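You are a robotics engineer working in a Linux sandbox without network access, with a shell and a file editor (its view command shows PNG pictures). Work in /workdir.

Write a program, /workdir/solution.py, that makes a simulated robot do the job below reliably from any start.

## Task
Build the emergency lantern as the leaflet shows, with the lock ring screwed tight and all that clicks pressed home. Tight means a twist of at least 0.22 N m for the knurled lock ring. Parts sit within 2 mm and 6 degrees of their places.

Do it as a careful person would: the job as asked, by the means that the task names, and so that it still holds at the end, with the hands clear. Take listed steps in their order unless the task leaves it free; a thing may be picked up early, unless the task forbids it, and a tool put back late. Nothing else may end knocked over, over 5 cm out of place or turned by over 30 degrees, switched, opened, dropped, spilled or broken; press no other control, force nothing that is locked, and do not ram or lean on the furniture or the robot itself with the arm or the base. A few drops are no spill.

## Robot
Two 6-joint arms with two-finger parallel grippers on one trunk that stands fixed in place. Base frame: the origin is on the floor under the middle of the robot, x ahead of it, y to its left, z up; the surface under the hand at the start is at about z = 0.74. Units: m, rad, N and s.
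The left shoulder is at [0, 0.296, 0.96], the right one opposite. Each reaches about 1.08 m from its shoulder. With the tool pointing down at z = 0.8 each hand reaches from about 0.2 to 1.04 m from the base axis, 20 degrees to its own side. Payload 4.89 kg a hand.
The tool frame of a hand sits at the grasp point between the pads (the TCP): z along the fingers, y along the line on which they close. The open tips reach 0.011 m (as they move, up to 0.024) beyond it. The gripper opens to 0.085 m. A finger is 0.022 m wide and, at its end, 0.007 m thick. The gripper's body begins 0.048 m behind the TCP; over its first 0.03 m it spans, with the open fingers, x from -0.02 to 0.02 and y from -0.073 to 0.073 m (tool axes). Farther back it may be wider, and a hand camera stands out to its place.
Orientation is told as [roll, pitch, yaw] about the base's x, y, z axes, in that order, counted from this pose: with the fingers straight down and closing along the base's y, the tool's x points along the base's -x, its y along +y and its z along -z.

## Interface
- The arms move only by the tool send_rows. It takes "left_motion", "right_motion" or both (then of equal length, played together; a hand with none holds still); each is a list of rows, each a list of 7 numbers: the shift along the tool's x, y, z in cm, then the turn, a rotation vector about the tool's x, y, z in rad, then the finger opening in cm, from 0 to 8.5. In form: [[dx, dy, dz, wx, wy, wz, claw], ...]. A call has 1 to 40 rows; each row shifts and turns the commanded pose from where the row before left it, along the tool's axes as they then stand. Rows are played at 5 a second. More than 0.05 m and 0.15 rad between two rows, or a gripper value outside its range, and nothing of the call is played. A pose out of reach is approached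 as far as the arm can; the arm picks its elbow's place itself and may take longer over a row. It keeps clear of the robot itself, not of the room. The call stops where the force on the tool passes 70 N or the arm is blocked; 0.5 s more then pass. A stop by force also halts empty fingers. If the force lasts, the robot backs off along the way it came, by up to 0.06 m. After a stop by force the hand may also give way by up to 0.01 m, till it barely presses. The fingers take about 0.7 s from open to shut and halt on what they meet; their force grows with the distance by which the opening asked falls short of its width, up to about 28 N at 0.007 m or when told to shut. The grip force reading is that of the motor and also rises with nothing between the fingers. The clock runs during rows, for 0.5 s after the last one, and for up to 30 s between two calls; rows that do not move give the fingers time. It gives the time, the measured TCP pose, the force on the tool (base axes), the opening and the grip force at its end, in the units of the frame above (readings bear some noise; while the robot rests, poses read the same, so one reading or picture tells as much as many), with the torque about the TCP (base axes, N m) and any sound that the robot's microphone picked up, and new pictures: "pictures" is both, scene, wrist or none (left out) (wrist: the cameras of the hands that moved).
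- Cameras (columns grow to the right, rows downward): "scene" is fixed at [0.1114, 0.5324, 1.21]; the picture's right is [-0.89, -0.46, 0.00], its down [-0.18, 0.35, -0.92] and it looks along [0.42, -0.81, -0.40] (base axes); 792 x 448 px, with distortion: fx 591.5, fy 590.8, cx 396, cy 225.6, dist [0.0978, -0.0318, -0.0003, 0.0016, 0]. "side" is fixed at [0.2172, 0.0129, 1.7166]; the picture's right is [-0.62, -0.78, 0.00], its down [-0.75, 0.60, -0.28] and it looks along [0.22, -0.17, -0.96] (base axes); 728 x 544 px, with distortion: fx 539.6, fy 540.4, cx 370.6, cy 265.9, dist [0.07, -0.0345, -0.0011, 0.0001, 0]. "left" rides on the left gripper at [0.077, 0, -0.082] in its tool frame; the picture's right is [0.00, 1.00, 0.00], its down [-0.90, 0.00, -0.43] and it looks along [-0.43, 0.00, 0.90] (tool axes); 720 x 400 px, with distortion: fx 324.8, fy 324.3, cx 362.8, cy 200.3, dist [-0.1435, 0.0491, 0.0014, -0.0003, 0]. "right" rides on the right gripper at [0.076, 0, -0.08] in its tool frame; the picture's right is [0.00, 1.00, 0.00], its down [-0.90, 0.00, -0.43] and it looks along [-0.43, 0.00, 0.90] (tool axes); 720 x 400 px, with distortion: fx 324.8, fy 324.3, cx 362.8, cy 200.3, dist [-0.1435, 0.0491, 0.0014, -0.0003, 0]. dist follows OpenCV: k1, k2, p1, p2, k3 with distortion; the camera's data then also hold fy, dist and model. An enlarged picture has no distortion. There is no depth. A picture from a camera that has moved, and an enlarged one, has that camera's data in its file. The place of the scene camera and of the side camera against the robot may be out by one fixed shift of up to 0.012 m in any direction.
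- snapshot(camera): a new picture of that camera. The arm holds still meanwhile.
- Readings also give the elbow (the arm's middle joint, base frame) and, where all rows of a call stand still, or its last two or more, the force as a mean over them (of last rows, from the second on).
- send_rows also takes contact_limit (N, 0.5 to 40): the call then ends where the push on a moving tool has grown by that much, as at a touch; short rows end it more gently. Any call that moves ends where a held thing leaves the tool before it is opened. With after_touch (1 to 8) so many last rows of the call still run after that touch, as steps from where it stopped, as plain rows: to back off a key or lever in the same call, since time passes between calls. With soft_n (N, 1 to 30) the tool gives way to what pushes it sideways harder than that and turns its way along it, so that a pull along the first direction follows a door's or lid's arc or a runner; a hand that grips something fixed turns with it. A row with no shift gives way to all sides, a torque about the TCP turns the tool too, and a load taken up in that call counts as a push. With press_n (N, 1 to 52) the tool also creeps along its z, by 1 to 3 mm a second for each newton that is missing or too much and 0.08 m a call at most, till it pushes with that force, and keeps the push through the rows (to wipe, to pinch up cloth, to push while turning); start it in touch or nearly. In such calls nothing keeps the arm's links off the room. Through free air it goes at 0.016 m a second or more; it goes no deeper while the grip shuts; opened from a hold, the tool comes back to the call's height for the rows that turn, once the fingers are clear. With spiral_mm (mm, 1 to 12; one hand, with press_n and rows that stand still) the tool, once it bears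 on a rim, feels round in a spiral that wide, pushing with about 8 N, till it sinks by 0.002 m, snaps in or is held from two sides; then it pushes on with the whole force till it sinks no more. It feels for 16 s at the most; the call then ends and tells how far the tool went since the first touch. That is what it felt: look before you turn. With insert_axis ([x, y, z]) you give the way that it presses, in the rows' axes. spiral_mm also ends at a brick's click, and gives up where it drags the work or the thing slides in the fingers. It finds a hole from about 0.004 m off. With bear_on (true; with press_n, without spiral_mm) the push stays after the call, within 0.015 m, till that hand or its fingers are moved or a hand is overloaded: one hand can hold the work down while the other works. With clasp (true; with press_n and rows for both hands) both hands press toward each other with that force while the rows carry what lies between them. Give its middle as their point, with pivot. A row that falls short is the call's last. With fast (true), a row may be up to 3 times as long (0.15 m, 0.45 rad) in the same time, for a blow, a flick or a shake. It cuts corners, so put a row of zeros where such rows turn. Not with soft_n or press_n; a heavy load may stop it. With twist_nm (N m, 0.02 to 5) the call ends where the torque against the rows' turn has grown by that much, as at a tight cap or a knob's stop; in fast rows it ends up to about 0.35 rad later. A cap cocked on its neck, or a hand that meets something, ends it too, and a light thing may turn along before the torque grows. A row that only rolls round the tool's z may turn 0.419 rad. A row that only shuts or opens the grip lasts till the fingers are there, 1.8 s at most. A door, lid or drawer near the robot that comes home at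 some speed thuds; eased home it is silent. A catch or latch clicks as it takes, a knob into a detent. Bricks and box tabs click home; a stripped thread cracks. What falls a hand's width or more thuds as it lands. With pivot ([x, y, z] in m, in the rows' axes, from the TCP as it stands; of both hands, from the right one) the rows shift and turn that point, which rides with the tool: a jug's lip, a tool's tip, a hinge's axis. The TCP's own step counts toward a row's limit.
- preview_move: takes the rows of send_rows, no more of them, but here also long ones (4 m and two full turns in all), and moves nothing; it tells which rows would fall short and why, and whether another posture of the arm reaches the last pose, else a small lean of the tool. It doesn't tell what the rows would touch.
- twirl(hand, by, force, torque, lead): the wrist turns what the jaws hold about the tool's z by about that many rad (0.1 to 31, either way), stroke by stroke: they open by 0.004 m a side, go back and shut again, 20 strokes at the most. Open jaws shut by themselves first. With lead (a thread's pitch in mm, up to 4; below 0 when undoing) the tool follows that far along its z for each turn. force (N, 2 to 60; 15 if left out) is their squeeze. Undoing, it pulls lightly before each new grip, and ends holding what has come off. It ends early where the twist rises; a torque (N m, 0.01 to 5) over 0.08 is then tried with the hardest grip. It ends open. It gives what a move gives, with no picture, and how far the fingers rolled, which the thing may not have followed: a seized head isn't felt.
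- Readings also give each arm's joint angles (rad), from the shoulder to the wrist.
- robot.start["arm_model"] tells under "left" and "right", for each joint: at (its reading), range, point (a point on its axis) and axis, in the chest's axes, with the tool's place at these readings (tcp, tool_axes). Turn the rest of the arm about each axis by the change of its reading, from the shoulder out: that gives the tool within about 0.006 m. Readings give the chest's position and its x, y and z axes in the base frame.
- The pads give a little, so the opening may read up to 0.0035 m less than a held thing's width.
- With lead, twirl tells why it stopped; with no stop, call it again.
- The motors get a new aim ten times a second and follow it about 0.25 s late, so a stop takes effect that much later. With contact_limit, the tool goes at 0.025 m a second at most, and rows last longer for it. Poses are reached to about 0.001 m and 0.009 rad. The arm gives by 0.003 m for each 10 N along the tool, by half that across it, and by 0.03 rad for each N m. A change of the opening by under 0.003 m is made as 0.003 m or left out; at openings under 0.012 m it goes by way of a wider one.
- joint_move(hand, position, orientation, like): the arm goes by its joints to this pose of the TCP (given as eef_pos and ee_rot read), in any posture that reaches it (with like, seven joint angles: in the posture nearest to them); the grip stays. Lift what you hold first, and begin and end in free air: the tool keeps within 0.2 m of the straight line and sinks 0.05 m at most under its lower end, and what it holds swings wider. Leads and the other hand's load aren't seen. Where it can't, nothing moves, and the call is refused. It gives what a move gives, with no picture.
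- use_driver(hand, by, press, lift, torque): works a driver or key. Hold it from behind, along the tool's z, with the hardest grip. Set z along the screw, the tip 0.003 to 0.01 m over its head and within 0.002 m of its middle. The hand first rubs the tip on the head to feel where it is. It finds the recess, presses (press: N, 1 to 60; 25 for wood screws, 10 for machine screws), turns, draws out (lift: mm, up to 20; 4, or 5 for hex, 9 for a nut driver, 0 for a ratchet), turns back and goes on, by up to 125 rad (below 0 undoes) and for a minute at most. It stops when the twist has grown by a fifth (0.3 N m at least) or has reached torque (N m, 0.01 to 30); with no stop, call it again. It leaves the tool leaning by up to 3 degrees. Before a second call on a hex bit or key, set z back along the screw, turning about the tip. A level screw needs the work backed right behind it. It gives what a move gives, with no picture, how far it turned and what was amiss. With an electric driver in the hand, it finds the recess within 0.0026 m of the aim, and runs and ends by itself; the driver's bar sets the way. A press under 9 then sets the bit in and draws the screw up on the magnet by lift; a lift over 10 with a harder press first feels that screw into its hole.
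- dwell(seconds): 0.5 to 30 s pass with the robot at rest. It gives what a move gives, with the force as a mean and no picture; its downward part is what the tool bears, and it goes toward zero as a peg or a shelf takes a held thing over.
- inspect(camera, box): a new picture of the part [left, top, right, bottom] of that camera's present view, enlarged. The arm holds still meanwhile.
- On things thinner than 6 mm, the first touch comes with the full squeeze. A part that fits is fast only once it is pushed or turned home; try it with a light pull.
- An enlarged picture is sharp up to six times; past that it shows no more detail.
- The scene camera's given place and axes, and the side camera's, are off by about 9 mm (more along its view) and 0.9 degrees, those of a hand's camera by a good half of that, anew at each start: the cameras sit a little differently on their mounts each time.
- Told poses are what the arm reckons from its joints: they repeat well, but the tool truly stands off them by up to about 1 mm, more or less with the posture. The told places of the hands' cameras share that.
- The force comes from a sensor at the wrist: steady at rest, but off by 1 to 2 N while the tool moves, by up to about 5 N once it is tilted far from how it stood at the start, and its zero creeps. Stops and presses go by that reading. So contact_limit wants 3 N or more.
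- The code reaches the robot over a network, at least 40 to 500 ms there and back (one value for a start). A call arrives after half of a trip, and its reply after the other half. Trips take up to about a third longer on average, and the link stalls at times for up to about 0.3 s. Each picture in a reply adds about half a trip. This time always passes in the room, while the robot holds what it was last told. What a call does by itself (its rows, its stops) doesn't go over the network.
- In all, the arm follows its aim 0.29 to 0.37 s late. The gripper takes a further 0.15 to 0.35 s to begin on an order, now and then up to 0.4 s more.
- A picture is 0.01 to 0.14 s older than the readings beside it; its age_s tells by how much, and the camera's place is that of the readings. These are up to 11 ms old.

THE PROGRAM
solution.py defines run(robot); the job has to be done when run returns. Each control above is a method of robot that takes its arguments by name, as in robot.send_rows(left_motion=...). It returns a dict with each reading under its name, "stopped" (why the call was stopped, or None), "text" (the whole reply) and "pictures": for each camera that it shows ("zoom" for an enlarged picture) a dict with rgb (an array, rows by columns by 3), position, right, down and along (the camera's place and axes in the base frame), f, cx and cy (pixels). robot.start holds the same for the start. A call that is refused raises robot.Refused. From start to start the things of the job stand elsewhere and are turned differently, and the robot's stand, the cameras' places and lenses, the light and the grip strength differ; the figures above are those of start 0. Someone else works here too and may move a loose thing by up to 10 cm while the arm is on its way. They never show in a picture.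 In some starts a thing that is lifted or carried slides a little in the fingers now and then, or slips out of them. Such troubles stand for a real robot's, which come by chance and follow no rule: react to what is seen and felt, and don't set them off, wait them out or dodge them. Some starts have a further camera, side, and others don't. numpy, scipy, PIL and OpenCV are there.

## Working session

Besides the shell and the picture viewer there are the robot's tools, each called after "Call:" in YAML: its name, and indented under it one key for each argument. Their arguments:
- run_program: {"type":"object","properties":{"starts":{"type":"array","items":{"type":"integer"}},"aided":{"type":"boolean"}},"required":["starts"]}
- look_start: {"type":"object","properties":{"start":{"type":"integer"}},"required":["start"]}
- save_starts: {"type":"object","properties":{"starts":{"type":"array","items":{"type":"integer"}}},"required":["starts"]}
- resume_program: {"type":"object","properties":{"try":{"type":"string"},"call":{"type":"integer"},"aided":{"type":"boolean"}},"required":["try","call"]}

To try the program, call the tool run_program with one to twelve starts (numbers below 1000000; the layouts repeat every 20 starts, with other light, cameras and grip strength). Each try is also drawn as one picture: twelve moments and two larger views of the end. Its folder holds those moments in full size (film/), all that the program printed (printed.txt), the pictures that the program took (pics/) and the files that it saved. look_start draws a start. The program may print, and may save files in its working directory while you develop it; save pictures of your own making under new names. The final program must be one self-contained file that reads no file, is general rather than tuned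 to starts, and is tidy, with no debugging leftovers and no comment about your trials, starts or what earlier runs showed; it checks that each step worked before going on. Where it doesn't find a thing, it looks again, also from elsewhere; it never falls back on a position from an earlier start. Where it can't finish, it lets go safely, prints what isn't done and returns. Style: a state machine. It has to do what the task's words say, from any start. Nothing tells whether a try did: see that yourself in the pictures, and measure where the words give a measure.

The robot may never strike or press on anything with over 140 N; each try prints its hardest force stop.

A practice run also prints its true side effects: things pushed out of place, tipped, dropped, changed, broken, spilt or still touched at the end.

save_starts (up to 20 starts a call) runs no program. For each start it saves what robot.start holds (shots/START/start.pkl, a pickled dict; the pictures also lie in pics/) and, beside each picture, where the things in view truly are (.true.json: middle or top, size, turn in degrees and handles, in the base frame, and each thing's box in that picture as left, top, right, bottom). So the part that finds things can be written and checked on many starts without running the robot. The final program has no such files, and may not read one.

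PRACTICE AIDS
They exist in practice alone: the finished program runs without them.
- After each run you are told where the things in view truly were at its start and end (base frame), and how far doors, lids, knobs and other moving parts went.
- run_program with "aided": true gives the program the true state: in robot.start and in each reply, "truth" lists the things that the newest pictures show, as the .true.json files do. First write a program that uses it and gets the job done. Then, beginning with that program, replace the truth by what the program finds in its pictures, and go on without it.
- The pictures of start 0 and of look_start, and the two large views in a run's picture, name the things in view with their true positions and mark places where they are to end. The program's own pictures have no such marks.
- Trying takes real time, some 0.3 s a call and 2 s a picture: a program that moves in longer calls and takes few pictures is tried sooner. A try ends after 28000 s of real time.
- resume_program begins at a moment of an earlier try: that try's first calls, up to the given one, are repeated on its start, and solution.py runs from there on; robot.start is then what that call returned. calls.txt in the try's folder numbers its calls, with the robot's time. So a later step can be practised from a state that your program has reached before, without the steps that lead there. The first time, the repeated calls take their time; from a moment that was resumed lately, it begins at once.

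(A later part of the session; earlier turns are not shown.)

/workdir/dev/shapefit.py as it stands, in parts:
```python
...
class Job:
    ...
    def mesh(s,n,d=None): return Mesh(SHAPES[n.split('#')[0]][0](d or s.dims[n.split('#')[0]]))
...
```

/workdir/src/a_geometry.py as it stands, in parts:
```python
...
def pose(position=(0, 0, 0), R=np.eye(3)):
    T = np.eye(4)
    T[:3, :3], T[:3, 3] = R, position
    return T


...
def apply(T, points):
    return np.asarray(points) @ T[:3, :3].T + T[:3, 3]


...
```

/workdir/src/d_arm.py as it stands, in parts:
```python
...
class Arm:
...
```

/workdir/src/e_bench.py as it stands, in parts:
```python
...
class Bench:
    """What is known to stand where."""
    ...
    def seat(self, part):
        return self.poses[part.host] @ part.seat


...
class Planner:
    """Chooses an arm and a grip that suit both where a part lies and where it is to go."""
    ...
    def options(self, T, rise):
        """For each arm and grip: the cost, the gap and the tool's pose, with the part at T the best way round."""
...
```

```bash
cd /workdir && cat src/c_vision.py
```

```text
# ---------------------------------------------------------------- pictures

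JOLTS = np.random.default_rng(0).normal(size=(12, 6))


def lookup(image, uv):
    """The image's values at pixel positions (..., 2)."""
    flat = np.asarray(uv, np.float32).reshape(-1, 2)
    padded = np.vstack([flat, np.zeros((256 - len(flat) % 256, 2), np.float32)]).reshape(-1, 256, 2)
    values = cv2.remap(image, padded, None, cv2.INTER_LINEAR, borderMode=cv2.BORDER_REPLICATE)
    return values.reshape(-1, *image.shape[2:])[:len(flat)].reshape(uv.shape[:-1] + image.shape[2:])


def ramp(x, start, end):
    return np.clip((x - start) / (end - start), 0, 1)


def tone_share(tone, colours):
    """How well colours (logarithmic, with the table's grey as zero) agree with a tone."""
    red, green, blue = np.moveaxis(colours, -1, 0)
    light, warm, yellowish = colours.max(-1), red - green, green - blue
    plain = ramp(abs(warm), 0.3, 0.18) * ramp(abs(yellowish), 0.5, 0.3)
    return {
        'green': lambda: ramp(warm, -0.08, -0.25) * ramp(yellowish, 0.05, 0.2),
        'blue': lambda: ramp(yellowish, -0.1, -0.22),
        'red': lambda: ramp(warm, 0.16, 0.28) * ramp(warm - yellowish, -0.12, 0.02),
        'orange': lambda: ramp(warm, 0.2, 0.33) * ramp(yellowish - warm, -0.15, 0.02),
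        'yellow': lambda: ramp(yellowish, 0.5, 0.8) * ramp(warm, 0.4, 0.28) * ramp(warm, -0.2, -0.08),
        'wood': lambda: ramp(yellowish, 0.08, 0.16) * ramp(warm, 0.03, 0.07) * ramp(warm, 0.3, 0.22) * ramp(light, -0.9, -0.6),
        'dark': lambda: ramp(light, -0.3, -0.65) * np.maximum(plain, ramp(light, -1.1, -1.4)),
        'metal': lambda: ramp(light, -0.85, -0.5) * ramp(warm, 0.3, 0.2),
        'label': lambda: ramp(light, -0.9, -0.6) * ramp(yellowish, -0.2, -0.08),
        'grey': lambda: ramp(light, -1.1, -0.7) * ramp(abs(yellowish), 0.3, 0.15) * plain,
        'white': lambda: ramp(light, -0.6, -0.3) * ramp(abs(yellowish), 0.26, 0.14) * plain,
        None: lambda: ramp(light, -1.1, -0.7) * ramp(abs(warm), 0.35, 0.25),
    }[tone]()


class View:
    """A picture of a hand camera, with the hand's pose at the time."""

    def __init__(self, rgb, f, centre, tool, width, camera):
        self.rgb, self.f, self.centre, self.tool, self.camera = rgb, f, np.array(centre), tool, camera
        self.pose = tool @ camera.mount
        self.from_room = inverse(self.pose)
        self.gripper = gripper_mesh(round(width / MM)), tool
        self.size = np.array(rgb.shape[1::-1])
        self.maps = {}

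    @property
    def range(self):
        """How far off the table is in the middle of the picture."""
        ray = self.pose[:3, :3] @ np.r_[(self.size / 2 - self.centre) / self.f, 1]
        return (self.pose[2, 3] - TABLE) / max(-ray[2], 0.3)

    def pixels(self, points):
        return points[..., :2] / np.maximum(points[..., 2:], 1e-3) * self.f + self.centre

    def project(self, points):
        return self.pixels(apply(self.from_room, points))

    def scale(self, point):
        """Pixels a metre at that point."""
        return self.f / max(self.from_room[2, :3] @ point + self.from_room[2, 3], 0.02)

    def inside(self, uv, margin=0):
        return ((uv > margin) & (uv < self.size - 1 - margin)).all(-1)

    def shows(self, point, radius):
        return self.inside(self.project(point), -radius * self.scale(point))

    def colours(self, blur):
        if blur not in self.maps:
            smooth = cv2.GaussianBlur(self.rgb.astype(np.float32), (0, 0), blur)
            self.maps[blur] = np.log((smooth + 12) / np.float32(self.camera.grey + 12))
        return self.maps[blur]

    def clear_of(self, things):
        """A map that is 1 where none of the things shows."""
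        mask = np.ones(self.rgb.shape[:2], np.uint8)
        for corners in np.clip(self.pixels(self.faces(things)), -1e4, 1e4).round().astype(np.int32):
            cv2.fillConvexPoly(mask, corners, 0)
        mask[[0, -1]] = mask[:, [0, -1]] = 0
        return cv2.erode(mask, np.ones((7, 7), np.uint8)).astype(np.float32)

    def faces(self, things):
        """The triangles of the things that face the camera, in its frame."""
        found = [np.zeros((0, 3, 3))]
        for mesh, T in things:
            relative = self.from_room @ T
            corners = apply(relative, mesh.points)[mesh.triangles[mesh.fronts(inverse(relative)[:3, 3])[mesh.triangle_face]]]
            found.append(corners[corners[..., 2].min(1) > 0.01])
        return np.concatenate(found)

    def hidden(self, points, faces, margin=0.4 * MM):
        """Which of the points, in the camera's frame, lie behind one of the faces."""
        result = np.zeros(len(points), bool)
        if not len(points):
            return result
        uv, corners = self.pixels(points).astype(np.float32), self.pixels(faces).astype(np.float32)
        low, high = corners.min(1), corners.max(1)
        near = np.flatnonzero(((high > uv.min(0)) & (low < uv.max(0))).all(1))
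        (u, v), (left, top), (right, bottom) = uv.T[..., None], low[near].T.copy(), high[near].T.copy()
        i, j = np.nonzero((u > left) & (u < right) & (v > top) & (v < bottom))
        spokes = corners[near[j]] - uv[i, None]
        a, b = spokes[:, [1, 2, 0]], spokes[:, [2, 0, 1]]
        shares = a[..., 0] * b[..., 1] - a[..., 1] * b[..., 0]
        area = shares.sum(1)
        within = (shares * area[:, None] >= 0).all(1) & (abs(area) > 1e-3)
        i, depth = i[within], area[within] / (shares[within] / faces[near[j[within]], :, 2]).sum(1)
        result[i[depth < points[i, 2] - margin]] = True
        return result


class Edges:
    """Points along those edges of a shape that a view shows."""

    def __init__(self, view, mesh, T, blockers=(), most=400):
        self.view = view
        relative = view.from_room @ T
        corners = apply(relative, mesh.points)
        fronts = mesh.fronts(inverse(relative)[:3, 3])[mesh.sides]
        drawn = (fronts[:, 0] != fronts[:, 1]) | (mesh.sharp & fronts[:, 0])
        ends = corners[mesh.edges[drawn]]
        spans = view.pixels(ends[:, 1]) - view.pixels(ends[:, 0])
        total = np.cumsum(norm(spans))
        self.spacing = max(4, total[-1] / most)
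        at = np.arange(min(self.spacing, total[-1]) / 2, total[-1], self.spacing)
        k = np.searchsorted(total, at)
        points = ends[k, 1] + (ends[k, 0] - ends[k, 1]) * ((total[k] - at) / norm(spans[k]))[:, None]
        normals = unit(spans[k]) @ [[0, -1], [1, 0]]
        aside = np.column_stack([normals, 0 * at]) * points[:, 2:] / view.f
        own, others = view.faces([(mesh, T)]), view.faces(blockers)
        seen = view.inside(view.pixels(points), 4)
        for offset, faces in ((4, others), (-4, others), (0, own)):
            seen[seen] = ~view.hidden((points + offset * aside)[seen], faces)
        ahead, behind = (view.hidden(9 * (points + offset * aside)[seen], own) for offset in (1.5, -1.5))
        self.points = apply(inverse(relative), points[seen])
        self.normals = np.where((ahead & ~behind)[:, None], -normals[seen], normals[seen])
        self.outline = ahead != behind
        self.tone = mesh.tones[0]
        self.toned = self.outline & np.array([tone == self.tone for tone in mesh.tones])[mesh.owner[mesh.sides[drawn, 0][k][seen]]]

    def spill(self, T, pixels):
        """For each point of the outline, how much the shape's tone still shows just outside it."""
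        outside = self.view.project(apply(T, self.points)) + pixels * self.normals
        return self.outline * tone_share(self.tone, lookup(self.view.colours(0.7), outside))

    def match(self, T, reach):
        """For each point, how many pixels off the likeliest step in colour lies, and how clear it is."""
        step = max(1., reach / 10)
        image = self.view.colours(round(max(0.7, 0.6 * step) * 2 + 0.6) / 2 - 0.3)
        offsets = np.arange(-np.ceil(reach / step) - 2, np.ceil(reach / step) + 2.5) * step
        lines = self.view.project(apply(T, self.points))[:, None] + self.normals[:, None] * offsets[:, None]
        along = 1.5 * step * self.normals[:, None, ::-1] * [-1, 1]
        colours = lookup(image, np.stack([lines - along, lines, lines + along])).mean(0)
        change = norm(colours[:, 2:] - colours[:, :-2])
        before, here, after = change[:, :-2], change[:, 1:-1], change[:, 2:]
        peak = (here >= before) & (here > after)
        offsets = offsets[2:-2] + step / 2 * (before - after) / np.where(peak, before - 2 * here + after - 1e-9, -np.inf)
        clarity = peak * here ** 2 / (here ** 2 + 0.12 ** 2)
        tones = tone_share(self.tone, colours)
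        tones = np.where(self.toned[:, None], 0.5 + 0.5 * tones[:, :-4] - 0.3 * tones[:, 4:], 1)
        best = np.argmax(tones * clarity * np.sqrt(np.minimum(here, 1)) * np.exp(-0.5 * (offsets / (0.6 * reach)) ** 2), 1)
        return offsets[np.arange(len(best)), best], clarity[np.arange(len(best)), best]


def fit(mesh, T, views, frame, slack, reaches, blockers=lambda view: (), expected=None):
    """Moves a shape until its edges lie on those in the pictures.

    slack says how far it may be off the expected pose, along and about the axes of frame;
    reaches say how far off an edge is looked for, round by round.
    """
    expected = T if expected is None else expected
    change, stiffness = twist(inverse(frame) @ T @ inverse(expected) @ frame), 1 / np.square(slack)
    for reach in reaches:
        sets = [edges for edges in (Edges(view, mesh, T, blockers(view)) for view in views) if len(edges.points) > 8]
        for _ in range(3):
            matrix, pull = np.diag(stiffness), -stiffness * change
            for edges in sets:
                view, points = edges.view, apply(T, edges.points)
                scale, seen = view.scale(points.mean(0)), apply(view.from_room, points)
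                pixels = max(reach * scale, 2.)
                offsets, clarity = edges.match(T, pixels)
                weights = clarity * np.maximum(0, 1 - (offsets / pixels) ** 2) ** 2 * np.where(edges.outline, 1, 0.6)
                weights *= min(1, 150 / len(points)) / (0.5 * pixels) ** 2
                slope = np.column_stack([edges.normals, -(edges.normals * seen[:, :2]).sum(1) / seen[:, 2]])
                slope = (slope * view.f / seen[:, 2:]) @ view.pose[:3, :3].T @ frame[:3, :3]
                rows = np.column_stack([slope, np.cross(apply(inverse(frame), points) - change[:3], slope)])
                # Blur makes an outline look wider or narrower; that swell is left free.
                swell = (weights * edges.outline) @ np.column_stack([rows, offsets, edges.outline])
                share = swell[:6] / (swell[7] + 1 / (0.5 + 0.05 * MM * scale) ** 2)
                matrix += rows.T @ (rows * weights[:, None]) - np.outer(share, swell[:6])
                pull += rows.T @ (weights * offsets) - share * swell[6]
            change = change + np.linalg.solve(matrix, pull)
            T = frame @ pose(change[:3], turn(change[3:])) @ inverse(frame) @ expected
    return T


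def edge_support(mesh, T, views, blockers=lambda view: (), tolerance=0.6 * MM, telling=0):
    """The share of a shape's outline, and of its inner edges, that the pictures bear out, and the outline's length."""
    sums = np.zeros((2, 2))
    for view in views:
        edges = Edges(view, mesh, T, blockers(view))
        if len(edges.points):
            scale = view.scale(apply(T, mesh.middle))
            pixels = max(tolerance * scale, 1.3)
            offsets, clarity = edges.match(T, 1.5 * pixels)
            found = clarity * np.exp(-0.5 * (offsets / pixels) ** 2) - telling * edges.spill(T, 3 * pixels)
            sums += np.array([[found[chosen].sum(), chosen.sum()] for chosen in (edges.outline, ~edges.outline)]) * edges.spacing / scale
    return *(sums[:, 0] / np.maximum(sums[:, 1], 1e-6)), sums[0, 1]


def tone_support(mesh, T, views, blockers):
    """How well the pictures show the tones that the shape should show; each tone counts."""
    points, faces = mesh.spots
    sums = {}
    for view in views:
        relative = view.from_room @ T
        seen = apply(relative, points)
        slant = (unit(inverse(relative)[:3, 3] - points) * mesh.normals[faces]).sum(1)
        shown = (slant > 0.15) & view.inside(view.pixels(seen), 2)
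        shown[shown] = ~view.hidden(seen[shown], view.faces([(mesh, T), *blockers(view)]), 0.03 * MM)
        for tone in set(mesh.tones) - {None}:
            chosen = shown & np.array([tone == other for other in mesh.tones])[mesh.owner[faces]]
            shares = tone_share(tone, lookup(view.colours(0.7), view.pixels(seen[chosen])))
            sums[tone] = sums.get(tone, 0) + np.array([shares @ slant[chosen], slant[chosen].sum()])
    if not sums:
        return 0.9
    good, total = np.array(list(sums.values())).T
    return np.sqrt(total) @ (good / (total + 1e-9)) / (np.sqrt(total).sum() + 1e-9)


class Camera:
    """Where a hand camera truly sits, and what the table's grey looks like to it."""

    def __init__(self):
        self.mount = pose([0.0768, 0, -0.081], turn([0, -0.4467, 0]) @ turn([0, 0, np.pi / 2]))
        self.grey = np.full(3, 160.)

    def balance(self, rgb):
        """Takes the grey from the bright, least warm part of a picture of the table."""
        colours = np.log(cv2.resize(rgb, None, fx=0.2, fy=0.2, interpolation=cv2.INTER_AREA).reshape(-1, 3) + 12.)
        colours = colours[colours.min(1) > np.percentile(colours.min(1), 45)]
        cool = colours[:, 2] - colours[:, 0]
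        low, high = np.percentile(cool, [60, 95])
        self.grey = 0.9 * np.exp(np.median(colours[(cool >= low) & (cool <= high)], 0)) - 12

    def calibrate(self, views):
        """Corrects the mount with pictures of the wide open finger pads; returns how well they fit."""
        pads, tool, frame = Mesh(pads_shape()), views[0].tool, views[0].pose
        shifts = np.mgrid[-16:17, -16:17, -26:27:2].reshape(3, -1).T * MM
        scores = np.zeros((len(shifts), 4))
        for view in views:
            edges = Edges(view, pads, tool, most=300)
            tip = edges.points[:, 2] > tip_of(WIDE_OPEN) - 3 * MM
            free = edges.outline & (tip | (abs(edges.points[:, 1]) < 44 * MM) & (edges.points[:, 2] > -20 * MM))
            points, groups = edges.points[free], np.eye(4)[(2 * tip + (edges.points[:, 1] > 0))[free]]
            uv, out = view.pixels(apply(inverse(frame) @ tool, points) + shifts[:, None]), 7 * edges.normals[free]
            light = view.colours(4).max(2)
            scores += np.clip(lookup(light, uv + out) - lookup(light, uv - out), -0.5, 0.7) @ (groups / (groups.sum(0) + 1))
        scores = scores.min(1) + scores.mean(1)
        support, found = 0, tool
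        slack, reaches = np.repeat([0.01, 0.012], 3), np.array([1.6, 0.9, 0.5, 0.3]) * MM
        for depth in np.arange(-24, 25, 4) * MM:
            shift = shifts[np.argmax(np.where(abs(shifts[:, 2] - depth) < 2.1 * MM, scores, -np.inf))]
            trial = fit(pads, pose(frame[:3, :3] @ shift) @ tool, views, frame, slack, reaches, expected=tool)
            support, found = max((support, found), (edge_support(pads, trial, views, tolerance=0.25 * MM)[0], trial), key=first)
        for jolt in JOLTS:
            trial = fit(pads, found @ pose(0.5 * MM * jolt[:3], turn(0.012 * jolt[3:])), views, frame, slack, reaches[1:], expected=tool)
            support, found = max((support, found), (edge_support(pads, trial, views, tolerance=0.25 * MM)[0], trial), key=first)
        self.mount = inverse(found) @ frame
        return support


# ---------------------------------------------------------------- finding parts

class Search:
    """Looks for one part in a set of views, among things whose places are known."""

    def __init__(self, part, views, others):
        self.part, self.views, self.others = part, views, others
        self.grid = np.clip(0.06 * part.mesh.radius, 2.4 * MM, 8 * MM)

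    def blockers(self, view):
        return [view.gripper, *self.others]

    @cached_property
    def layers(self):
        """For each view: its colours with the part's tone as a fourth channel, and where nothing known is in the way."""
        found = []
        for view in self.views:
            blur = float(np.clip(round(view.f / view.range * self.grid * 0.7) / 2, 1, 5))
            colours = view.colours(blur)
            found.append((view, np.dstack([colours, tone_share(self.part.tone, colours)]), view.clear_of(self.blockers(view))))
        return found

    def outline_scores(self, R, centres, layers):
        """How well the part's outline shows with its middle at each of the centres, which lie close together."""
        good, total = np.zeros(len(centres)), np.full(len(centres), 12.)
        middle = centres.mean(0)
        for view, layer, clear in layers:
            hull = cv2.convexHull(view.project(self.part.hull @ R.T + middle).astype(np.float32))[:, 0]
            spans = np.vstack([hull[1:], hull[:1]]) - hull
            ends = np.cumsum(norm(spans))
            at = np.arange(0.5, 30, dtype=np.float32) / 30 * ends[-1]
            k = np.searchsorted(ends, at)
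            along = unit(spans[k])
            shifts = np.float32(view.project(centres) - view.project(middle))
            points = (hull[k] + spans[k] - along * (ends[k] - at)[:, None]).ravel() + np.tile(shifts, 30)
            out = np.float32(along[:, ::-1] * [1, -1] * 0.7 * self.grid * view.scale(middle)).ravel()
            inner, outer, seen = (cv2.remap(image, uv.reshape(-1, 30, 2), None, cv2.INTER_NEAREST)
                                  for image, uv in ((layer, points - out), (layer, points + out), (clear, points)))
            change = cv2.transform(np.square(inner - outer), np.array([[1., 1, 1, 0]]))
            good += (seen * change / (change + 0.04) * (0.15 + 0.85 * inner[..., 3]) * (1 - self.part.telling * outer[..., 3])).sum(1)
            total += seen.sum(1)
        return good / total

    def layers_at(self, point):
        return [entry for entry in self.layers if entry[0].shows(point, 0.5 * self.part.mesh.radius)]

    def likely_cells(self, cells):
        """Those of a grid of places where the part's tone shows in most views."""
        present = np.zeros(cells.shape[:2], np.float32)
        for height in self.part.size[2] * np.array([0.15, 0.5, 0.95]):
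            sums = np.zeros((2, *present.shape))
            for view, layer, clear in self.layers:
                uv = view.project(cells + height * UP)
                sums += lookup(clear, uv) * np.array([lookup(layer, uv)[..., 3], np.ones(present.shape)])
            present = np.maximum(present, sums[0] / (sums[1] + 0.3))
        gap = int(norm(self.part.mesh.cloud()[:, :2]).min() / self.grid) + 2
        return cv2.dilate(np.uint8(present > 0.55), np.ones((2 * gap + 1, 2 * gap + 1), np.uint8)) > 0

    def guesses(self, low, high, rests, count):
        """The best (score, rotation, middle) of the part lying level anywhere in an area."""
        x, y = np.meshgrid(np.arange(low[0], high[0], self.grid), np.arange(low[1], high[1], self.grid))
        cells = np.dstack([x, y, np.full(x.shape, TABLE + 4 * MM)])
        cells = cells[self.likely_cells(cells)]
        tiles = (cells[:, :2] - low[:2]) // (25 * self.grid) @ [1, 100]
        found = []
        for tile in np.unique(tiles):
            layers = self.layers_at(cells[tiles == tile].mean(0) + self.part.middle)
            for R in self.part.level_turns(rests):
                centres = cells[tiles == tile] + self.part.height_lying(R) * UP
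                scores = self.outline_scores(R, centres, layers)
                found.append((scores.max(), R, centres[np.argmax(scores)]))
        kept = []
        for guess in sorted(found, key=first, reverse=True):
            near = [other for other in kept if norm(other[2] - guess[2]) < 0.6 * self.part.mesh.radius]
            if len(kept) < count and len(near) < 3 and all(np.trace(other[1].T @ guess[1]) < 2.8 for other in near):
                kept.append(guess)
        return kept

    def nudged(self, guess):
        """Improves a guess by leaning, turning and shifting it in small steps."""
        shifts = np.mgrid[-2:3, -2:3, -1:2].reshape(3, -1).T * 1.5 * MM
        step = min(0.12, 4 * MM / self.part.mesh.radius)
        layers = self.layers_at(guess[2])
        for _ in range(4):
            _, R, middle = before = guess
            for change in np.vstack([np.zeros(3), np.eye(3), -np.eye(3)]) * step:
                scores = self.outline_scores(turn(change) @ R, middle + shifts, layers)
                guess = max(guess, (scores.max() - 0.002, turn(change) @ R, middle + shifts[np.argmax(scores)]), key=first)
            if guess is before:
                break
        return guess

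    def judged(self, T):
        """(score, T): how well the pictures bear out the part at T."""
        mesh, views = self.part.mesh, self.showing(T)
        outline, inner, length = edge_support(mesh, T, views, self.blockers, telling=self.part.telling)
        lowest = apply(T, mesh.points)[:, 2].min()
        likely = ramp(length, 0, 5 * mesh.radius) * ramp(lowest, TABLE - 15 * MM, TABLE - 3 * MM)
        return likely * (0.6 * outline + 0.4 * inner) * (0.1 + 0.9 * tone_support(mesh, T, views, self.blockers)), T

    def showing(self, T):
        return [view for view in self.views if view.shows(apply(T, self.part.middle), 0.6 * self.part.mesh.radius)]

    def fitted(self, T, reaches=(2.5, 1.3, 0.7), slack=np.repeat([4 * MM, 0.1], 3)):
        frame = pose(apply(T, self.part.middle))
        return self.judged(fit(self.part.mesh, T, self.showing(T), frame, slack, np.array(reaches) * MM, self.blockers))

    def turned_right(self, T, rests):
        """Tries the ways round that look alike from afar; the best comes first."""
        trials = [T @ alike for alike in self.part.lookalikes]
        return sorted((self.fitted(T) for T in trials if self.part.rest_of(T) in rests), key=first, reverse=True)

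    def levelled(self, T):
        """The part lying level on the table or on a board, about where T has it."""
        R = turn(swing(T[:3, :3] @ SIDES[self.part.rest_of(T)], -UP)) @ T[:3, :3]
        middle = apply(T, self.part.middle)
        return [self.part.placed(np.r_[middle[:2], height], R) for height in (TABLE, BOARD_TOP)]

    def polished(self, best, rests):
        """Fits again from poses close by, as a fit can catch on the wrong one of two parallel edges."""
        part, angle = self.part, min(0.12, 2.5 * MM / self.part.mesh.radius)
        for jolt in JOLTS[:8]:
            T = best[1] @ pose(part.middle + MM * jolt[:3], turn(angle * jolt[3:])) @ pose(-part.middle)
            best = max(best, self.fitted(T, (1.8, 1, 0.6)), key=first)
        level = [self.fitted(T, (2, 1, 0.6), [4 * MM, 4 * MM, 2 * MM, 0.003, 0.003, 0.08]) for T in self.levelled(best[1])]
        best = max([best] + [(score + 0.025, T) for score, T in level], key=first)
        return max([best] + self.turned_right(best[1], rests), key=first)

    def within(self, low, high, rests):
        """The best (score, T) in an area."""
        part = self.part
        guesses = sorted(((*self.nudged(guess), guess) for guess in self.guesses(low, high, rests, 10)), key=first, reverse=True)
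        best, tried = (0, None), []
        for score, R, middle, (_, level, lying) in guesses:
            leaning, flat = (pose(at, turned) @ pose(-part.middle) for at, turned in ((middle, R), (lying, level)))
            if len(tried) > 4 or score < 0.7 * best[0] or part.overlaps(flat, self.others) or any(part.alike(leaning, T) for T in tried):
                continue
            tried.append(leaning)
            score, T = max((self.fitted(T, (3, 1.5)) for T in (leaning, flat)), key=first)
            if score > 0.45 * best[0] and not part.overlaps(T, self.others):
                best = max([best] + self.turned_right(T, rests), key=first)
        return best


def find_boards(views):
    """The poses of the two wooden parts boards, the right one first, or None."""
    step = 5 * MM
    x, y = np.mgrid[0.2:1.2:step, -0.8:0.6:step]
    cells = np.dstack([x, y, np.full(x.shape, BOARD_TOP)])
    wood = np.max([lookup(tone_share('wood', view.colours(1.5)), view.project(cells)) * view.inside(view.project(cells))
                   for view in views], 0).astype(np.float32)
    yaws, scores = np.arange(-0.5, 0.51, 0.025), []
    for yaw in yaws:
        beyond = (abs(np.moveaxis(np.mgrid[-42:43, -42:43], 0, -1) * step @ turn(yaw * UP)[:2, :2]) - BOARD.size[:2] / 2).max(-1)
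        kernel = np.select([beyond < 0, beyond < 0.025], [1, -1]) / (beyond < 0).sum()
        scores.append(cv2.filter2D(wood, -1, kernel, borderType=cv2.BORDER_CONSTANT))
    scores, boards = np.array(scores), []
    while len(boards) < 2 and scores.max() > 0.4:
        k, i, j = np.unravel_index(np.argmax(scores), scores.shape)
        boards.append(pose([x[i, j], y[i, j], TABLE], turn(yaws[k] * UP)))
        scores[:, norm(cells - cells[i, j]) < 0.25] = 0
    return sorted(boards, key=lambda T: T[1, 3]) if len(boards) == 2 else None
```

```bash
cd /workdir && cat src/d_arm.py src/e_bench.py; cat dev/lib.py; cat /tmp/t11.py
```

```text
# ---------------------------------------------------------------- arms

class Link:
    """The connection to the robot; it keeps the newest reply."""

    def __init__(self, robot):
        self.robot, self.reply = robot, robot.start

    def call(self, control, **arguments):
        try:
            self.reply = {**self.reply, **getattr(self.robot, control)(**arguments)}
        except self.robot.Refused as refusal:
            raise Trouble(f'{control} was refused: {refusal}') from refusal
        return self.reply


class Arm:
    UPPER, FORE, OFFSET, WRIST, HAND = 0.425, 0.392, 0.134, 0.1, 0.242

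    def __init__(self, link, name):
        start = link.robot.start
        model = start['arm_model'][name]
        self.link, self.name, self.side = link, name, 1 if name == 'left' else -1
        self.base = np.add(start['chest position'], model['point'][0])
        self.limits = np.delete(np.array(model['range']), 2, 0) + [0.15, -0.15]
        self.lens = start['pictures'][name]
        self.camera = Camera()
        self.opening = WIDE_OPEN

    def reading(self, key):
        return np.array(self.link.reply[f'{self.name}_{key}'])

    @property
    def tool(self):
        return pose(self.reading('eef_pos'), Rotation.from_euler('xyz', self.reading('ee_rot')).as_matrix() @ TOOL_DOWN)

    @property
    def width(self):
        return float(self.reading('width'))

    def posture(self, tools):
        """For tool poses (..., 4, 4): the joint angles, whether they are in range, and points along the links."""
        x, z = tools[..., :3, 0], tools[..., :3, 2]
        centre = tools[..., :3, 3] - self.HAND * z
        out = centre - self.base
        radius = np.maximum(norm(out[..., :2]), 1.01 * self.OFFSET)
        heading = np.arctan2(out[..., 1], out[..., 0]) + self.side * np.arcsin(self.OFFSET / radius)
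        ahead = np.stack([np.cos(heading), np.sin(heading), 0 * heading], -1)
        left = np.cross(UP, ahead)
        wrist_axis = unit(np.cross(z, left))
        wrist = centre - self.WRIST * wrist_axis
        reach, height = ((wrist - self.base) * ahead).sum(-1), wrist[..., 2] - self.base[2]
        elbow = np.arccos(np.clip((reach ** 2 + height ** 2 - self.UPPER ** 2 - self.FORE ** 2)
                                  / (2 * self.UPPER * self.FORE), -1, 1))
        shoulder = np.arctan2(reach, height) - np.arctan2(self.FORE * np.sin(elbow), self.UPPER + self.FORE * np.cos(elbow))
        pitch = shoulder + elbow + np.arctan2(wrist_axis[..., 2], (wrist_axis * ahead).sum(-1))
        bend = np.arccos(np.clip(-self.side * (z * left).sum(-1), -1, 1))
        roll = self.side * np.arctan2((np.cross(wrist_axis, x) * z).sum(-1), -(wrist_axis * x).sum(-1))
        angles = np.stack([-self.side * heading, shoulder, elbow, pitch, bend, roll], -1)
        fine = ((angles > self.limits[:, 0]) & (angles < self.limits[:, 1])).all(-1) & (elbow > 0.3) & (abs(bend - np.pi / 2) < 1.1)
        outward = self.side * left
        joint = self.base + self.UPPER * (np.sin(shoulder)[..., None] * ahead + np.cos(shoulder)[..., None] * UP)
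        housing = wrist + self.OFFSET * outward
        links = [joint + 0.015 * outward, (joint + housing) / 2, housing + 0.015 * outward, (housing + wrist) / 2,
                 wrist - 0.012 * wrist_axis, (wrist + centre) / 2, centre - 0.012 * z, centre + 0.06 * z]
        return angles, fine, np.stack(links, -2)

    def line(self, start, goal, step=0.045, angle=0.14):
        """Poses from start (left out) to goal, turning the way round that the last joint allows."""
        (lean_a, yaw_a), (lean_b, yaw_b) = (lean_and_yaw(T[:3, :3] @ TOOL_DOWN) for T in (start, goal))
        change = np.diff(self.posture(np.array([start, goal]))[0], axis=0)[0]
        by_joints = self.side * (change[5] - change[0])
        yaw = by_joints + wrapped(yaw_b - yaw_a - by_joints)
        shift = goal[:3, 3] - start[:3, 3]
        count = int(np.ceil(max(norm(shift) / step, (norm(lean_b - lean_a) + abs(yaw)) / angle, 1e-6)))
        shares = (np.r_[0.5:count, count] if count > 2 else np.arange(1, count + 1)) / count
        return [pose(start[:3, 3] + s * shift, turn(lean_a + s * (lean_b - lean_a)) @ turn([0, 0, yaw_a + s * yaw]) @ TOOL_DOWN)
                for s in shares]

    def send(self, rows, **options):
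        """Plays rows of (shift, turn) with the present opening; returns why they were stopped, if they were."""
        rows = [[*(100 * float(v) for v in row[:3]), *map(float, row[3:]), 100 * self.opening] for row in rows]
        for k in range(0, len(rows), 40):
            if self.link.call('send_rows', **{f'{self.name}_motion': rows[k:k + 40]}, **options)['stopped']:
                break
        return self.link.reply['stopped']

    def follow(self, poses, settle=0, **options):
        steps = [inverse(a) @ b for a, b in zip([self.tool] + poses, poses)]
        return self.send([[*T[:3, 3], *turn_vector(T[:3, :3])] for T in steps] + [np.zeros(6)] * settle, **options)

    def glide(self, *goals, step=0.045, settle=2):
        """Moves through free air along straight lines."""
        poses = []
        for goal in goals:
            poses += self.line(poses[-1] if poses else self.tool, goal, step)
        stopped = self.follow(poses, settle)
        if stopped:
            raise Trouble(stopped)

    def set_opening(self, opening):
        self.opening = float(np.clip(opening, 0, WIDE_OPEN))
        return self.send([np.zeros(6)] * 2)

    def picture(self, centre=None, size=None, box=None):
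        """An enlarged picture about `size` high round a point, or of a box of the plain picture."""
        lens = self.lens
        if box is None:
            point = apply(inverse(self.tool @ self.camera.mount), centre)
            depth = max(point[2], 0.05)
            middle = cv2.projectPoints(np.array([[*point[:2], depth]]), np.zeros(3), np.zeros(3),
                                       np.array([[lens['f'], 0, lens['cx']], [0, lens['f'], lens['cy']], [0, 0, 1]]),
                                       np.array(lens['dist']))[0].ravel()
            whole = np.array(lens['rgb'].shape[1::-1])
            half = whole / 2 * np.clip(size * lens['f'] / depth / whole[1], 1 / 6, 1)
            middle = np.clip(middle, half, whole - half)
            box = [*(middle - half), *(middle + half)]
        for _ in range(3):
            before = self.tool
            shot = self.link.call('inspect', camera=self.name, box=[int(round(v)) for v in box])['pictures']['zoom']
            distance, angle = apart(before, self.tool)
            if distance < 0.25 * MM and angle < 0.0021:
                break
        return View(shot['rgb'], shot['f'], (shot['cx'], shot['cy']), self.tool, self.width, self.camera)


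# ---------------------------------------------------------------- the bench

class Bench:
    """What is known to stand where."""

    def __init__(self):
        self.boards, self.poses, self.built = [], {}, []

    @property
    def gap(self):
        """The middle of the strip of table between the boards."""
        return (self.boards[0][:3, 3] + self.boards[1][:3, 3]) / 2

    def things(self, *without):
        return [(PARTS[name].mesh, T) for name, T in self.poses.items() if name not in without] + list(zip(STANDS, self.boards))

    def group(self, name):
        """The parts that move together with this one."""
        return self.built if name in self.built else [name]

    def put(self, name, T):
        change = T @ inverse(self.poses.setdefault(name, T))
        for member in self.group(name):
            self.poses[member] = change @ self.poses[member]

    def seat(self, part):
        return self.poses[part.host] @ part.seat


@lru_cache(None)
def hand_points(narrow_mm, wide_mm):
    """Points on the fingers, close together, and on the rest of the hand, as it goes from one opening to another."""
    meshes = [gripper_mesh(opening) for opening in {narrow_mm, wide_mm}]
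    fine, coarse = (np.vstack([mesh.cloud(spacing) for mesh in group]) for spacing, group in ((3 * MM, meshes), (8 * MM, [gripper_mesh(wide_mm)])))
    limit = tip_of(wide_mm * MM) - 30 * MM
    return fine[fine[:, 2] > limit].astype(np.float32), coarse[coarse[:, 2] <= limit].astype(np.float32)


class Terrain:
    """How high everything stands, as a map, with the leaflet, the cloth and the wall as places to keep out of."""

    def __init__(self, bench, *without):
        right = bench.boards[0][:3, 3]
        self.corner = right[:2] + [-0.45, -0.3]
        x, y = np.ogrid[-0.45:0.45:MM, -0.3:0.9:MM]
        leaflet = np.minimum((x - 0.195) * 2.1, 0.27) * ((y > -0.03) & (y < 0.48))
        cloth = np.minimum(2 * np.minimum(y - 0.62, x + 0.06), 0.14)
        self.heights = np.float32(TABLE + np.maximum(np.maximum(leaflet, cloth), y < -0.243))
        self.wall = right[1] - 0.243
        drawn = np.zeros_like(self.heights)
        faces = np.concatenate([apply(T, mesh.points)[mesh.quads[mesh.normals @ T[2, :3] > 0.05]]
                                for mesh, T in bench.things(*without) + [(BOARD.mesh, T) for T in bench.boards]])
        for face in faces[np.argsort(faces[..., 2].max(1))]:
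            cv2.fillConvexPoly(drawn, np.int32((face[:, 1::-1] - self.corner[::-1]) / MM * 16), float(face[:, 2].max()), shift=4)
        self.heights = np.maximum(self.heights, drawn)
        self.widened = {0: self.heights}

    def room(self, points, margin_mm):
        """How far points are above whatever stands within a margin of them."""
        if margin_mm not in self.widened:
            form = cv2.MORPH_ELLIPSE if margin_mm < 8 else cv2.MORPH_RECT
            self.widened[margin_mm] = cv2.dilate(self.heights, cv2.getStructuringElement(form, (2 * margin_mm + 1,) * 2))
        i, j = (np.clip(((points[..., k] - float(self.corner[k])) / MM + 0.5).astype(np.int32), 0, self.heights.shape[k] - 1) for k in (0, 1))
        return points[..., 2] - self.widened[margin_mm][i, j]

    def clears(self, tools, points, margin_mm, over):
        """For each tool pose, whether the points of the hand keep clear."""
        tools = np.float32(tools)
        return self.room(points @ tools[:, :3, :3].transpose(0, 2, 1) + tools[:, None, :3, 3], margin_mm).min(1) > over

    def reachable(self, arm, tools):
        """For each tool pose, whether the arm gets there with its links clear."""
        _, fine, links = arm.posture(tools)
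        return fine & (self.room(links, 40).min(-1) > 0.05) & (links[..., 1].min(-1) > self.wall + 0.065)

    def passable(self, arm, tools, load, margin_mm):
        """Whether the hand, with what it holds, can pass through all of these poses."""
        opening = round(max(arm.width, arm.opening) / MM)
        points = np.vstack([gripper_mesh(opening).cloud(8 * MM), load])
        return self.reachable(arm, tools).all() and self.clears(tools, points, margin_mm, margin_mm * MM).all()

    def route(self, arm, goal, load):
        """Way points to a goal: straight if that is free, else up, over and down."""
        start = arm.tool

        def free(a, b, margin_mm, floor=0.):
            tools = np.array([a] + arm.line(a, b, 0.015, 0.1))
            lowest = (tools[:, 2, :3] @ np.vstack([load, [0, 0, 0.025]]).T).min(1) + tools[:, 2, 3]
            return lowest.min() > floor and self.passable(arm, tools, load, margin_mm)

        def drawn_in(T, height, pull):
            toward = unit((arm.base - T[:3, 3]) * [1, 1, 0]) + [0, 0.5 * (T[1, 3] < self.wall + 0.2), 0]
            return pose([*(T[:3, 3] + pull * toward)[:2], max(height, T[2, 3])], T[:3, :3])

        # Long moves stay higher than any loose part, which may have been put somewhere else meanwhile.
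        floor = TABLE + 0.07 if apart(start, goal)[0] > 0.1 else 0
        if free(start, goal, 10, floor):
            return [goal]
        for pull in (0, 0.04, 0.08, 0.14, 0.2):
            for height in np.arange(min(start[2, 3], goal[2, 3]), 1.16, 0.025):
                ups = [[raised(T, 0.5 * max(height - T[2, 3], 0)), drawn_in(T, height, pull)] for T in (start, goal)]
                if free(ups[0][1], ups[1][1], 15, floor) and (pull == 0 or all(free(*pair, 4) for pair in ups)):
                    return (ups[0] + ups[1][::-1] if pull else [ups[0][1], ups[1][1]]) + [goal]
        raise Trouble('there is no free way for the arm')


def way_out(tool):
    """Upward, as nearly as the hand can go without brushing what lies between its fingers."""
    return unit(UP - tool[..., :3, 1] * tool[..., 2:3, 1])


@dataclass
class Plan:
    arm: Arm
    grip: np.ndarray  # the tool's pose in the part's frame
    width: float
    gap: float  # between each pad and the part as the hand comes down
    goal: np.ndarray  # the tool's pose where it lets go
    final: bool  # whether that is in the seat, and not on the way to another grip
    cost: float


class Planner:
    """Chooses an arm and a grip that suit both where a part lies and where it is to go."""
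    CLEARANCES = (7, 4, 2, 0), (4, 2, 1.2, 0.3), (2.5, 1, 0.7, 1)  # gap, margin beside, margin below, cost

    def __init__(self, bench, arms, part):
        self.bench, self.arms, self.part = bench, arms, part
        self.terrain = Terrain(bench, part.name)

    def rate(self, arm, tools, widths, rise):
        """The cost of each tool pose, infinite if it can't be had, and the widest gap that it leaves room for."""
        costs, gaps = np.full(len(tools), np.inf), np.zeros(len(tools))
        tilt = np.arccos(np.clip(-tools[:, 2, 2], -1, 1))
        left = (tilt < np.radians(62)) & (abs(tools[:, 2, 1]) < 0.45)
        for height in (0, rise):
            left[left] = self.terrain.reachable(arm, pose(height * UP) @ tools[left])
        for width in np.unique(widths):
            chosen = np.flatnonzero(left & (widths == width))
            for gap, beside, below, cost in self.CLEARANCES[::-1]:
                fingers, body = hand_points(round(width / MM), round(width / MM + 2 * gap))
                for back in (0, 0.02):
                    chosen = chosen[self.terrain.clears(shifted(tools[chosen], back * way_out(tools[chosen])), fingers, beside, below * MM)]
                chosen = chosen[self.terrain.clears(tools[chosen], body, beside + 3, below * MM + MM)]
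                costs[chosen], gaps[chosen] = cost, gap * MM
        angles = arm.posture(tools)[0]
        return costs + 1.5 * tilt ** 2 + 0.8 * ramp(angles[:, 2], 0.8, 0.3) + 0.01 * angles[:, 5] ** 2, gaps

    def options(self, T, rise):
        """For each arm and grip: the cost, the gap and the tool's pose, with the part at T the best way round."""
        grips, widths, _ = self.part.grips
        tools = (T @ self.part.symmetries)[:, None] @ grips
        found = []
        for arm in self.arms:
            costs, gaps = (a.reshape(tools.shape[:2]) for a in self.rate(arm, tools.reshape(-1, 4, 4), np.tile(widths, len(tools)), rise))
            best = np.argmin(costs, 0), np.arange(len(grips))
            found.append((costs[best], gaps[best], tools[best]))
        return [np.array(column) for column in zip(*found)]

    def free_spots(self, count):
        """Level places to set the part down, with room all round, between the boards if possible."""
        x, y = np.mgrid[-0.15:0.1:0.01, -0.33:0.33:0.01]
        spots = self.bench.gap + np.column_stack([x.ravel(), y.ravel(), 0 * x.ravel()])
        spots[:, 2] -= self.terrain.room(spots, 0)
        rim = np.vstack([circle(share * (self.part.mesh.radius + 5 * MM), n=24) for share in (0.35, 0.7, 1)]) @ np.eye(2, 3)
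        spots = spots[(abs(self.terrain.room(spots[:, None] + rim, 2)).max(1) < MM) & (spots[:, 2] < BOARD_TOP + MM)]
        room = sum(self.terrain.room(spots, margin) > -8 * MM for margin in (25, 35, 45, 60, 75)) - 6 * norm(spots - self.bench.gap)
        chosen = []
        for spot in spots[np.argsort(-room)]:
            if len(chosen) < count and all(norm(spot - other) > 0.1 for other in chosen):
                chosen.append(spot)
        return chosen

    def between(self, here, there, final):
        grips, widths, poor = self.part.grips
        total = here[0] + there[0] + poor
        best = np.unravel_index(np.argmin(total), total.shape)
        grip = inverse(self.bench.poses[self.part.name]) @ here[2][best]
        return Plan(self.arms[best[0]], grip, widths[best[1]], here[1][best], there[2][best], final, total[best])

    def plan(self, goals):
        """The first move of the cheapest way to one of the goals, by way of up to two other places."""
        part = self.part
        here = self.options(self.bench.poses[part.name], 0.07)
        ends = [self.options(goal, part.entry + 0.04) for goal in goals]
        best = min((self.between(here, end, True) for end in ends), key=lambda plan: plan.cost)
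        if best.cost > 6.5:
            yaws = [0] if part.ways == ROUND else np.arange(8) * np.pi / 4
            stops = [self.options(part.placed(spot, lying(side, yaw)), 0.07)
                     for spot in self.free_spots(3) for side in part.stands for yaw in yaws]
            onward = [3 + min(self.between(stop, end, True).cost for end in ends) for stop in stops]
            for stop, rest in zip(stops, onward):
                plan = self.between(here, stop, False)
                if plan.cost < np.inf:
                    plan.cost += min(rest, *(3 + (stop[0] + other[0] + part.grips[2]).min() + last for other, last in zip(stops, onward)))
                    best = min(best, plan, key=lambda plan: plan.cost)
        if best.cost == np.inf:
            raise Trouble(f'no grip takes the {part.name} to its seat')
        return best


"""dev helper: loads the src modules and survey logs"""
import glob,pickle,sys,os,time
os.environ.setdefault('OMP_NUM_THREADS','1'); os.environ.setdefault('OPENBLAS_NUM_THREADS','1')
for f in sorted(glob.glob('/workdir/src/*.py')): exec(compile(open(f).read(),f,'exec'))
cv2.setNumThreads(1)
np.set_printoptions(suppress=True,linewidth=200,precision=2)
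def survey(s):
    L,tr=pickle.load(open(glob.glob(f'/workdir/runs/00[678]_start{s}/log.pkl')[0],'rb'))
    cams={h:Camera() for h in('left','right')}
    return [View(e['rgb'],e['f'],e['c'],e['tool'],e['width'],cams[e['h']]) for e in L],cams,tr
def draw(view,things,blockers=(),img=None,gamma=0.8):
    img=(255*(view.rgb[:,:,::-1]/255.)**gamma).astype(np.uint8).copy() if img is None else img
    for m,T in things:
        e=Edges(view,m,T,[b for b in blockers if b[0] is not m],most=1200)
        for (u,v),o in zip(view.project(apply(T,e.points)),e.outline): cv2.circle(img,(int(u*16),int(v*16)),10,(0,0,255) if o else (255,255,0),-1,cv2.LINE_AA,4)
    return img
def montage(ims,out,cols=2,sc=1,names=None):
    ims=[cv2.resize(i[::-1,::-1],None,fx=sc,fy=sc,interpolation=cv2.INTER_AREA) for i in ims]
    for i,n in zip(ims,names or []): cv2.putText(i,str(n),(3,14),0,0.45,(0,255,255),1)
    H=max(i.shape[0] for i in ims);W=max(i.shape[1] for i in ims); M=np.zeros((-(-len(ims)//cols)*H,cols*W,3),np.uint8)
    for k,i in enumerate(ims): M[k//cols*H:k//cols*H+i.shape[0],k%cols*W:k%cols*W+i.shape[1]]=i
    cv2.imwrite(out,M)
def tw(T): return np.r_[T[:3,3],turn_vector(T[:3,:3])]*1000
def calibrated(s):
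    V,cams,tr=survey(s); cache=f'/tmp/cal{s}.pkl'
    if os.path.exists(cache):
        for h,(m,g) in pickle.load(open(cache,'rb')).items(): cams[h].mount,cams[h].grey=m,g
        return renew(V),cams,tr
    for h,k in(('left',0),('right',4)):
        cams[h].balance(V[k+3].rgb)
        q=cams[h].calibrate(V[k:k+3])
        if q<.7: print('poor calibration',s,h,q)
    pickle.dump({h:(c.mount,c.grey) for h,c in cams.items()},open(cache,'wb'))
    return renew(V),cams,tr
def truth_of(tr,n): return [v for k,v in tr.items() if n in k.split() or ' ' in n and n in k][0]
def crops(V,part,T,others=(),n=3,px=260,extra=None):
    out=[]; c=apply(T,part.mesh.middle)
    for v in V:
        uv=v.project(c)
        if v.inside(uv,10) and len(out)<n and not v.hidden(apply(inverse(v.pose),c)[None],v.faces([v.gripper]))[0]:
            r=part.mesh.radius*v.scale(c)*1.25; k=px/(2*r)
            w=View(cv2.warpAffine(v.rgb,np.array([[k,0,px/2-k*uv[0]],[0,k,px/2-k*uv[1]]]),(px,px),flags=cv2.INTER_CUBIC),v.f*k,(v.centre-uv)*k+px/2,v.tool,.085,v.camera)
            w.gripper=v.gripper; out.append(draw(w,[(part.mesh,T)],[v.gripper,*others],gamma=.7))
    return out+[np.zeros((px,px,3),np.uint8)]*(n-len(out))
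def truth_pose(tr,n):
    t=truth_of(tr,n); T=pose(t['centre'])@spin(np.radians(t['yaw']))@pose(-PARTS[n].mesh.middle)
    if n=='deck': T[2,3]=t['foot_top_z'][1]-.0272
    return T
def detail(S,T):
    m=S.part.mesh; vs=S.showing(T); return np.round([*edge_support(m,T,vs,S.blockers),tone_support(m,T,vs,S.blockers)],2)

def renew(V):
    for v in V: v.pose=v.tool@v.camera.mount; v.from_room=inverse(v.pose); v.maps={}
    return V
exec(open('/workdir/dev/lib.py').read())
class L: pass
link=L(); link.robot=L(); link.robot.start=link.reply=pickle.load(open('/workdir/shots/0/start.pkl','rb'))
arms=[Arm(link,n) for n in('left','right')]
for a in arms: print(a.limits.T.round(2).tolist(), a.posture(a.tool)[0], a.reading('joint angles'))
t=time.time(); print({n:len(p.grips[0]) for n,p in PARTS.items()},time.time()-t)
for s in map(int,sys.argv[1:]):
    b=Bench(); b.boards=pickle.load(open(f'/tmp/boards{s}.pkl','rb')); b.poses=pickle.load(open(f'/tmp/found{s}.pkl','rb')); row=[]; t0=time.time()
    for n,p in PARTS.items():
        P=Planner(b,arms,p)
        goal=pose(b.gap+[-.07,0.01,0]) if n=='chassis' else b.seat(p)
        try:
            pl=P.plan([goal]); T=b.poses[n]@pl.grip
            row.append(f"{n[:4]}:{pl.arm.name[0]}{'' if pl.final else '*'} {pl.cost:.1f} w{pl.width*1000:.0f} g{pl.gap*1000:.0f} t{np.degrees(np.arccos(-T[2,2])):.0f}/{np.degrees(np.arccos(-pl.goal[2,2].clip(-1,1))):.0f};")
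        except Trouble as e: row.append(n+':FAIL;')
        b.poses[n]=goal
    print(s,*row,f'{time.time()-t0:.0f}s',flush=True)
```

View /workdir/start0/pics/000_side.png

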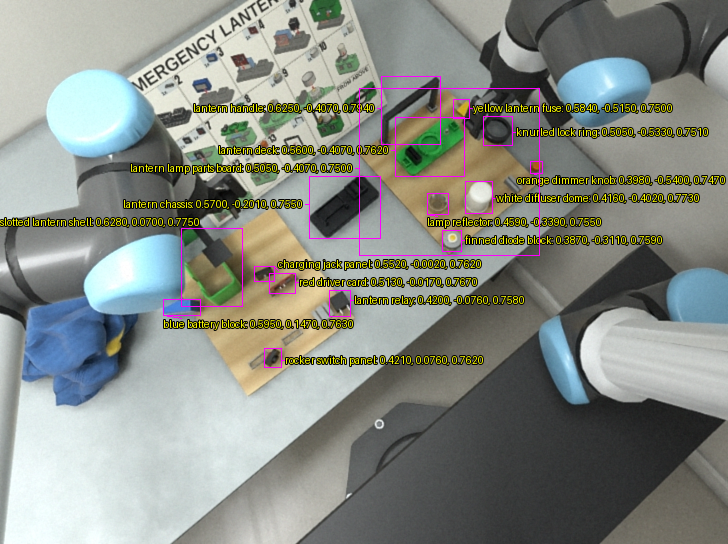

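```bash
cd /workdir && cat > /tmp/t12.py <<'EOF'
exec(open('/workdir/dev/lib.py').read())
class L: pass
link=L(); link.robot=L(); link.robot.start=link.reply=pickle.load(open('/workdir/shots/0/start.pkl','rb'))
arms=[Arm(link,n) for n in('left','right')]
s=int(sys.argv[1])
b=Bench(); b.boards=pickle.load(open(f'/tmp/boards{s}.pkl','rb')); b.poses=pickle.load(open(f'/tmp/found{s}.pkl','rb'))
for n,p in PARTS.items():
    goal=pose(b.gap+[-.07,0.01,0]) if n=='chassis' else b.seat(p)
    if n in sys.argv[2:]:
        P=Planner(b,arms,p); g,w,poor=p.grips
        here=P.options(b.poses[n],.07); there=P.options(goal,p.entry+.04)
        ang=np.round(np.degrees(np.arctan2(g[:,0,2]+g[:,1,2],-g[:,2,2])))
        print(n,'lowest',apply(b.poses[n],p.mesh.points)[:,2].min(), b.poses[n][:3].round(3).tolist())
        for ww in np.unique(w):
            for a in np.unique(ang):
                m=(w==ww)&(ang==a)
                if abs(a)<=90: print(round(ww*1000),a,m.sum(),'here',np.isfinite(here[0][:,m]).sum(1),'there',np.isfinite(there[0][:,m]).sum(1),'best',(here[0]+there[0]+poor)[:,m].min(1))
    b.poses[n]=goal
EOF
python3 /tmp/t12.py 100 fuse ring card knob | grep -v "here \[0 0\] there \[0 0\]"
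```

```text
card lowest 0.7461833277088046 [[-0.047, 0.999, -0.026, 0.516], [-0.999, -0.047, -0.004, -0.016], [-0.005, 0.026, 1.0, 0.746]]
2 -60.0 64 here [12 12] there [2 1] best [7.85 7.42]
2 -45.0 56 here [22 22] there [2 1] best [4.82 4.85]
2 -30.0 38 here [24 24] there [0 0] best [inf inf]
2 -15.0 52 here [38 38] there [6 3] best [1.46 1.48]
2 0.0 8 here [8 8] there [2 2] best [1.75 1.78]
2 15.0 52 here [38 38] there [8 8] best [1.72 1.75]
2 30.0 40 here [26 26] there [2 2] best [4.13 4.16]
2 45.0 52 here [18 18] there [0 0] best [inf inf]
2 60.0 50 here [12 12] there [2 2] best [6.4  6.45]
ring lowest 0.7401818893609452 [[-1.0, 0.028, 0.003, 0.505], [-0.028, -0.987, -0.155, -0.533], [-0.002, -0.156, 0.988, 0.745]]
58 -45.0 9 here [0 1] there [0 0] best [inf inf]
58 -30.0 9 here [0 3] there [1 1] best [ inf 2.79]
58 -15.0 9 here [0 0] there [4 4] best [inf inf]
58 0.0 9 here [0 0] there [6 6] best [inf inf]
58 15.0 9 here [0 0] there [4 4] best [inf inf]
58 30.0 9 here [0 3] there [1 1] best [ inf 2.77]
58 45.0 9 here [0 1] there [0 0] best [inf inf]
fuse lowest 0.7452061078490986 [[0.036, 0.105, -0.994, 0.589], [0.012, -0.994, -0.104, -0.515], [-0.999, -0.009, -0.038, 0.75]]
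9 -60.0 133 here [0 0] there [7 7] best [inf inf]
9 -45.0 128 here [0 0] there [6 7] best [inf inf]
9 -30.0 130 here [0 0] there [9 9] best [inf inf]
9 -15.0 138 here [0 0] there [8 8] best [inf inf]
9 15.0 138 here [0 0] there [8 8] best [inf inf]
9 30.0 130 here [0 0] there [9 9] best [inf inf]
9 45.0 128 here [0 0] there [6 7] best [inf inf]
9 60.0 133 here [0 0] there [7 7] best [inf inf]
29 -60.0 106 here [0 0] there [29 12] best [inf inf]
29 -45.0 122 here [0 0] there [37 30] best [inf inf]
29 -30.0 134 here [0 0] there [49 49] best [inf inf]
29 -15.0 142 here [0 0] there [65 65] best [inf inf]
29 0.0 48 here [0 0] there [27 27] best [inf inf]
29 15.0 142 here [0 0] there [65 65] best [inf inf]
29 30.0 134 here [0 0] there [49 49] best [inf inf]
29 45.0 122 here [0 0] there [37 30] best [inf inf]
29 60.0 106 here [0 0] there [29 12] best [inf inf]
knob lowest 0.7398926083018679 [[-0.999, 0.038, 0.006, 0.398], [-0.038, -0.999, 0.007, -0.541], [0.006, 0.007, 1.0, 0.74]]
18 -30.0 10 here [2 2] there [0 0] best [inf inf]
18 -15.0 11 here [0 5] there [0 0] best [inf inf]
18 0.0 11 here [0 0] there [2 2] best [inf inf]
18 15.0 11 here [0 5] there [0 0] best [inf inf]
18 30.0 10 here [2 2] there [0 0] best [inf inf]
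```

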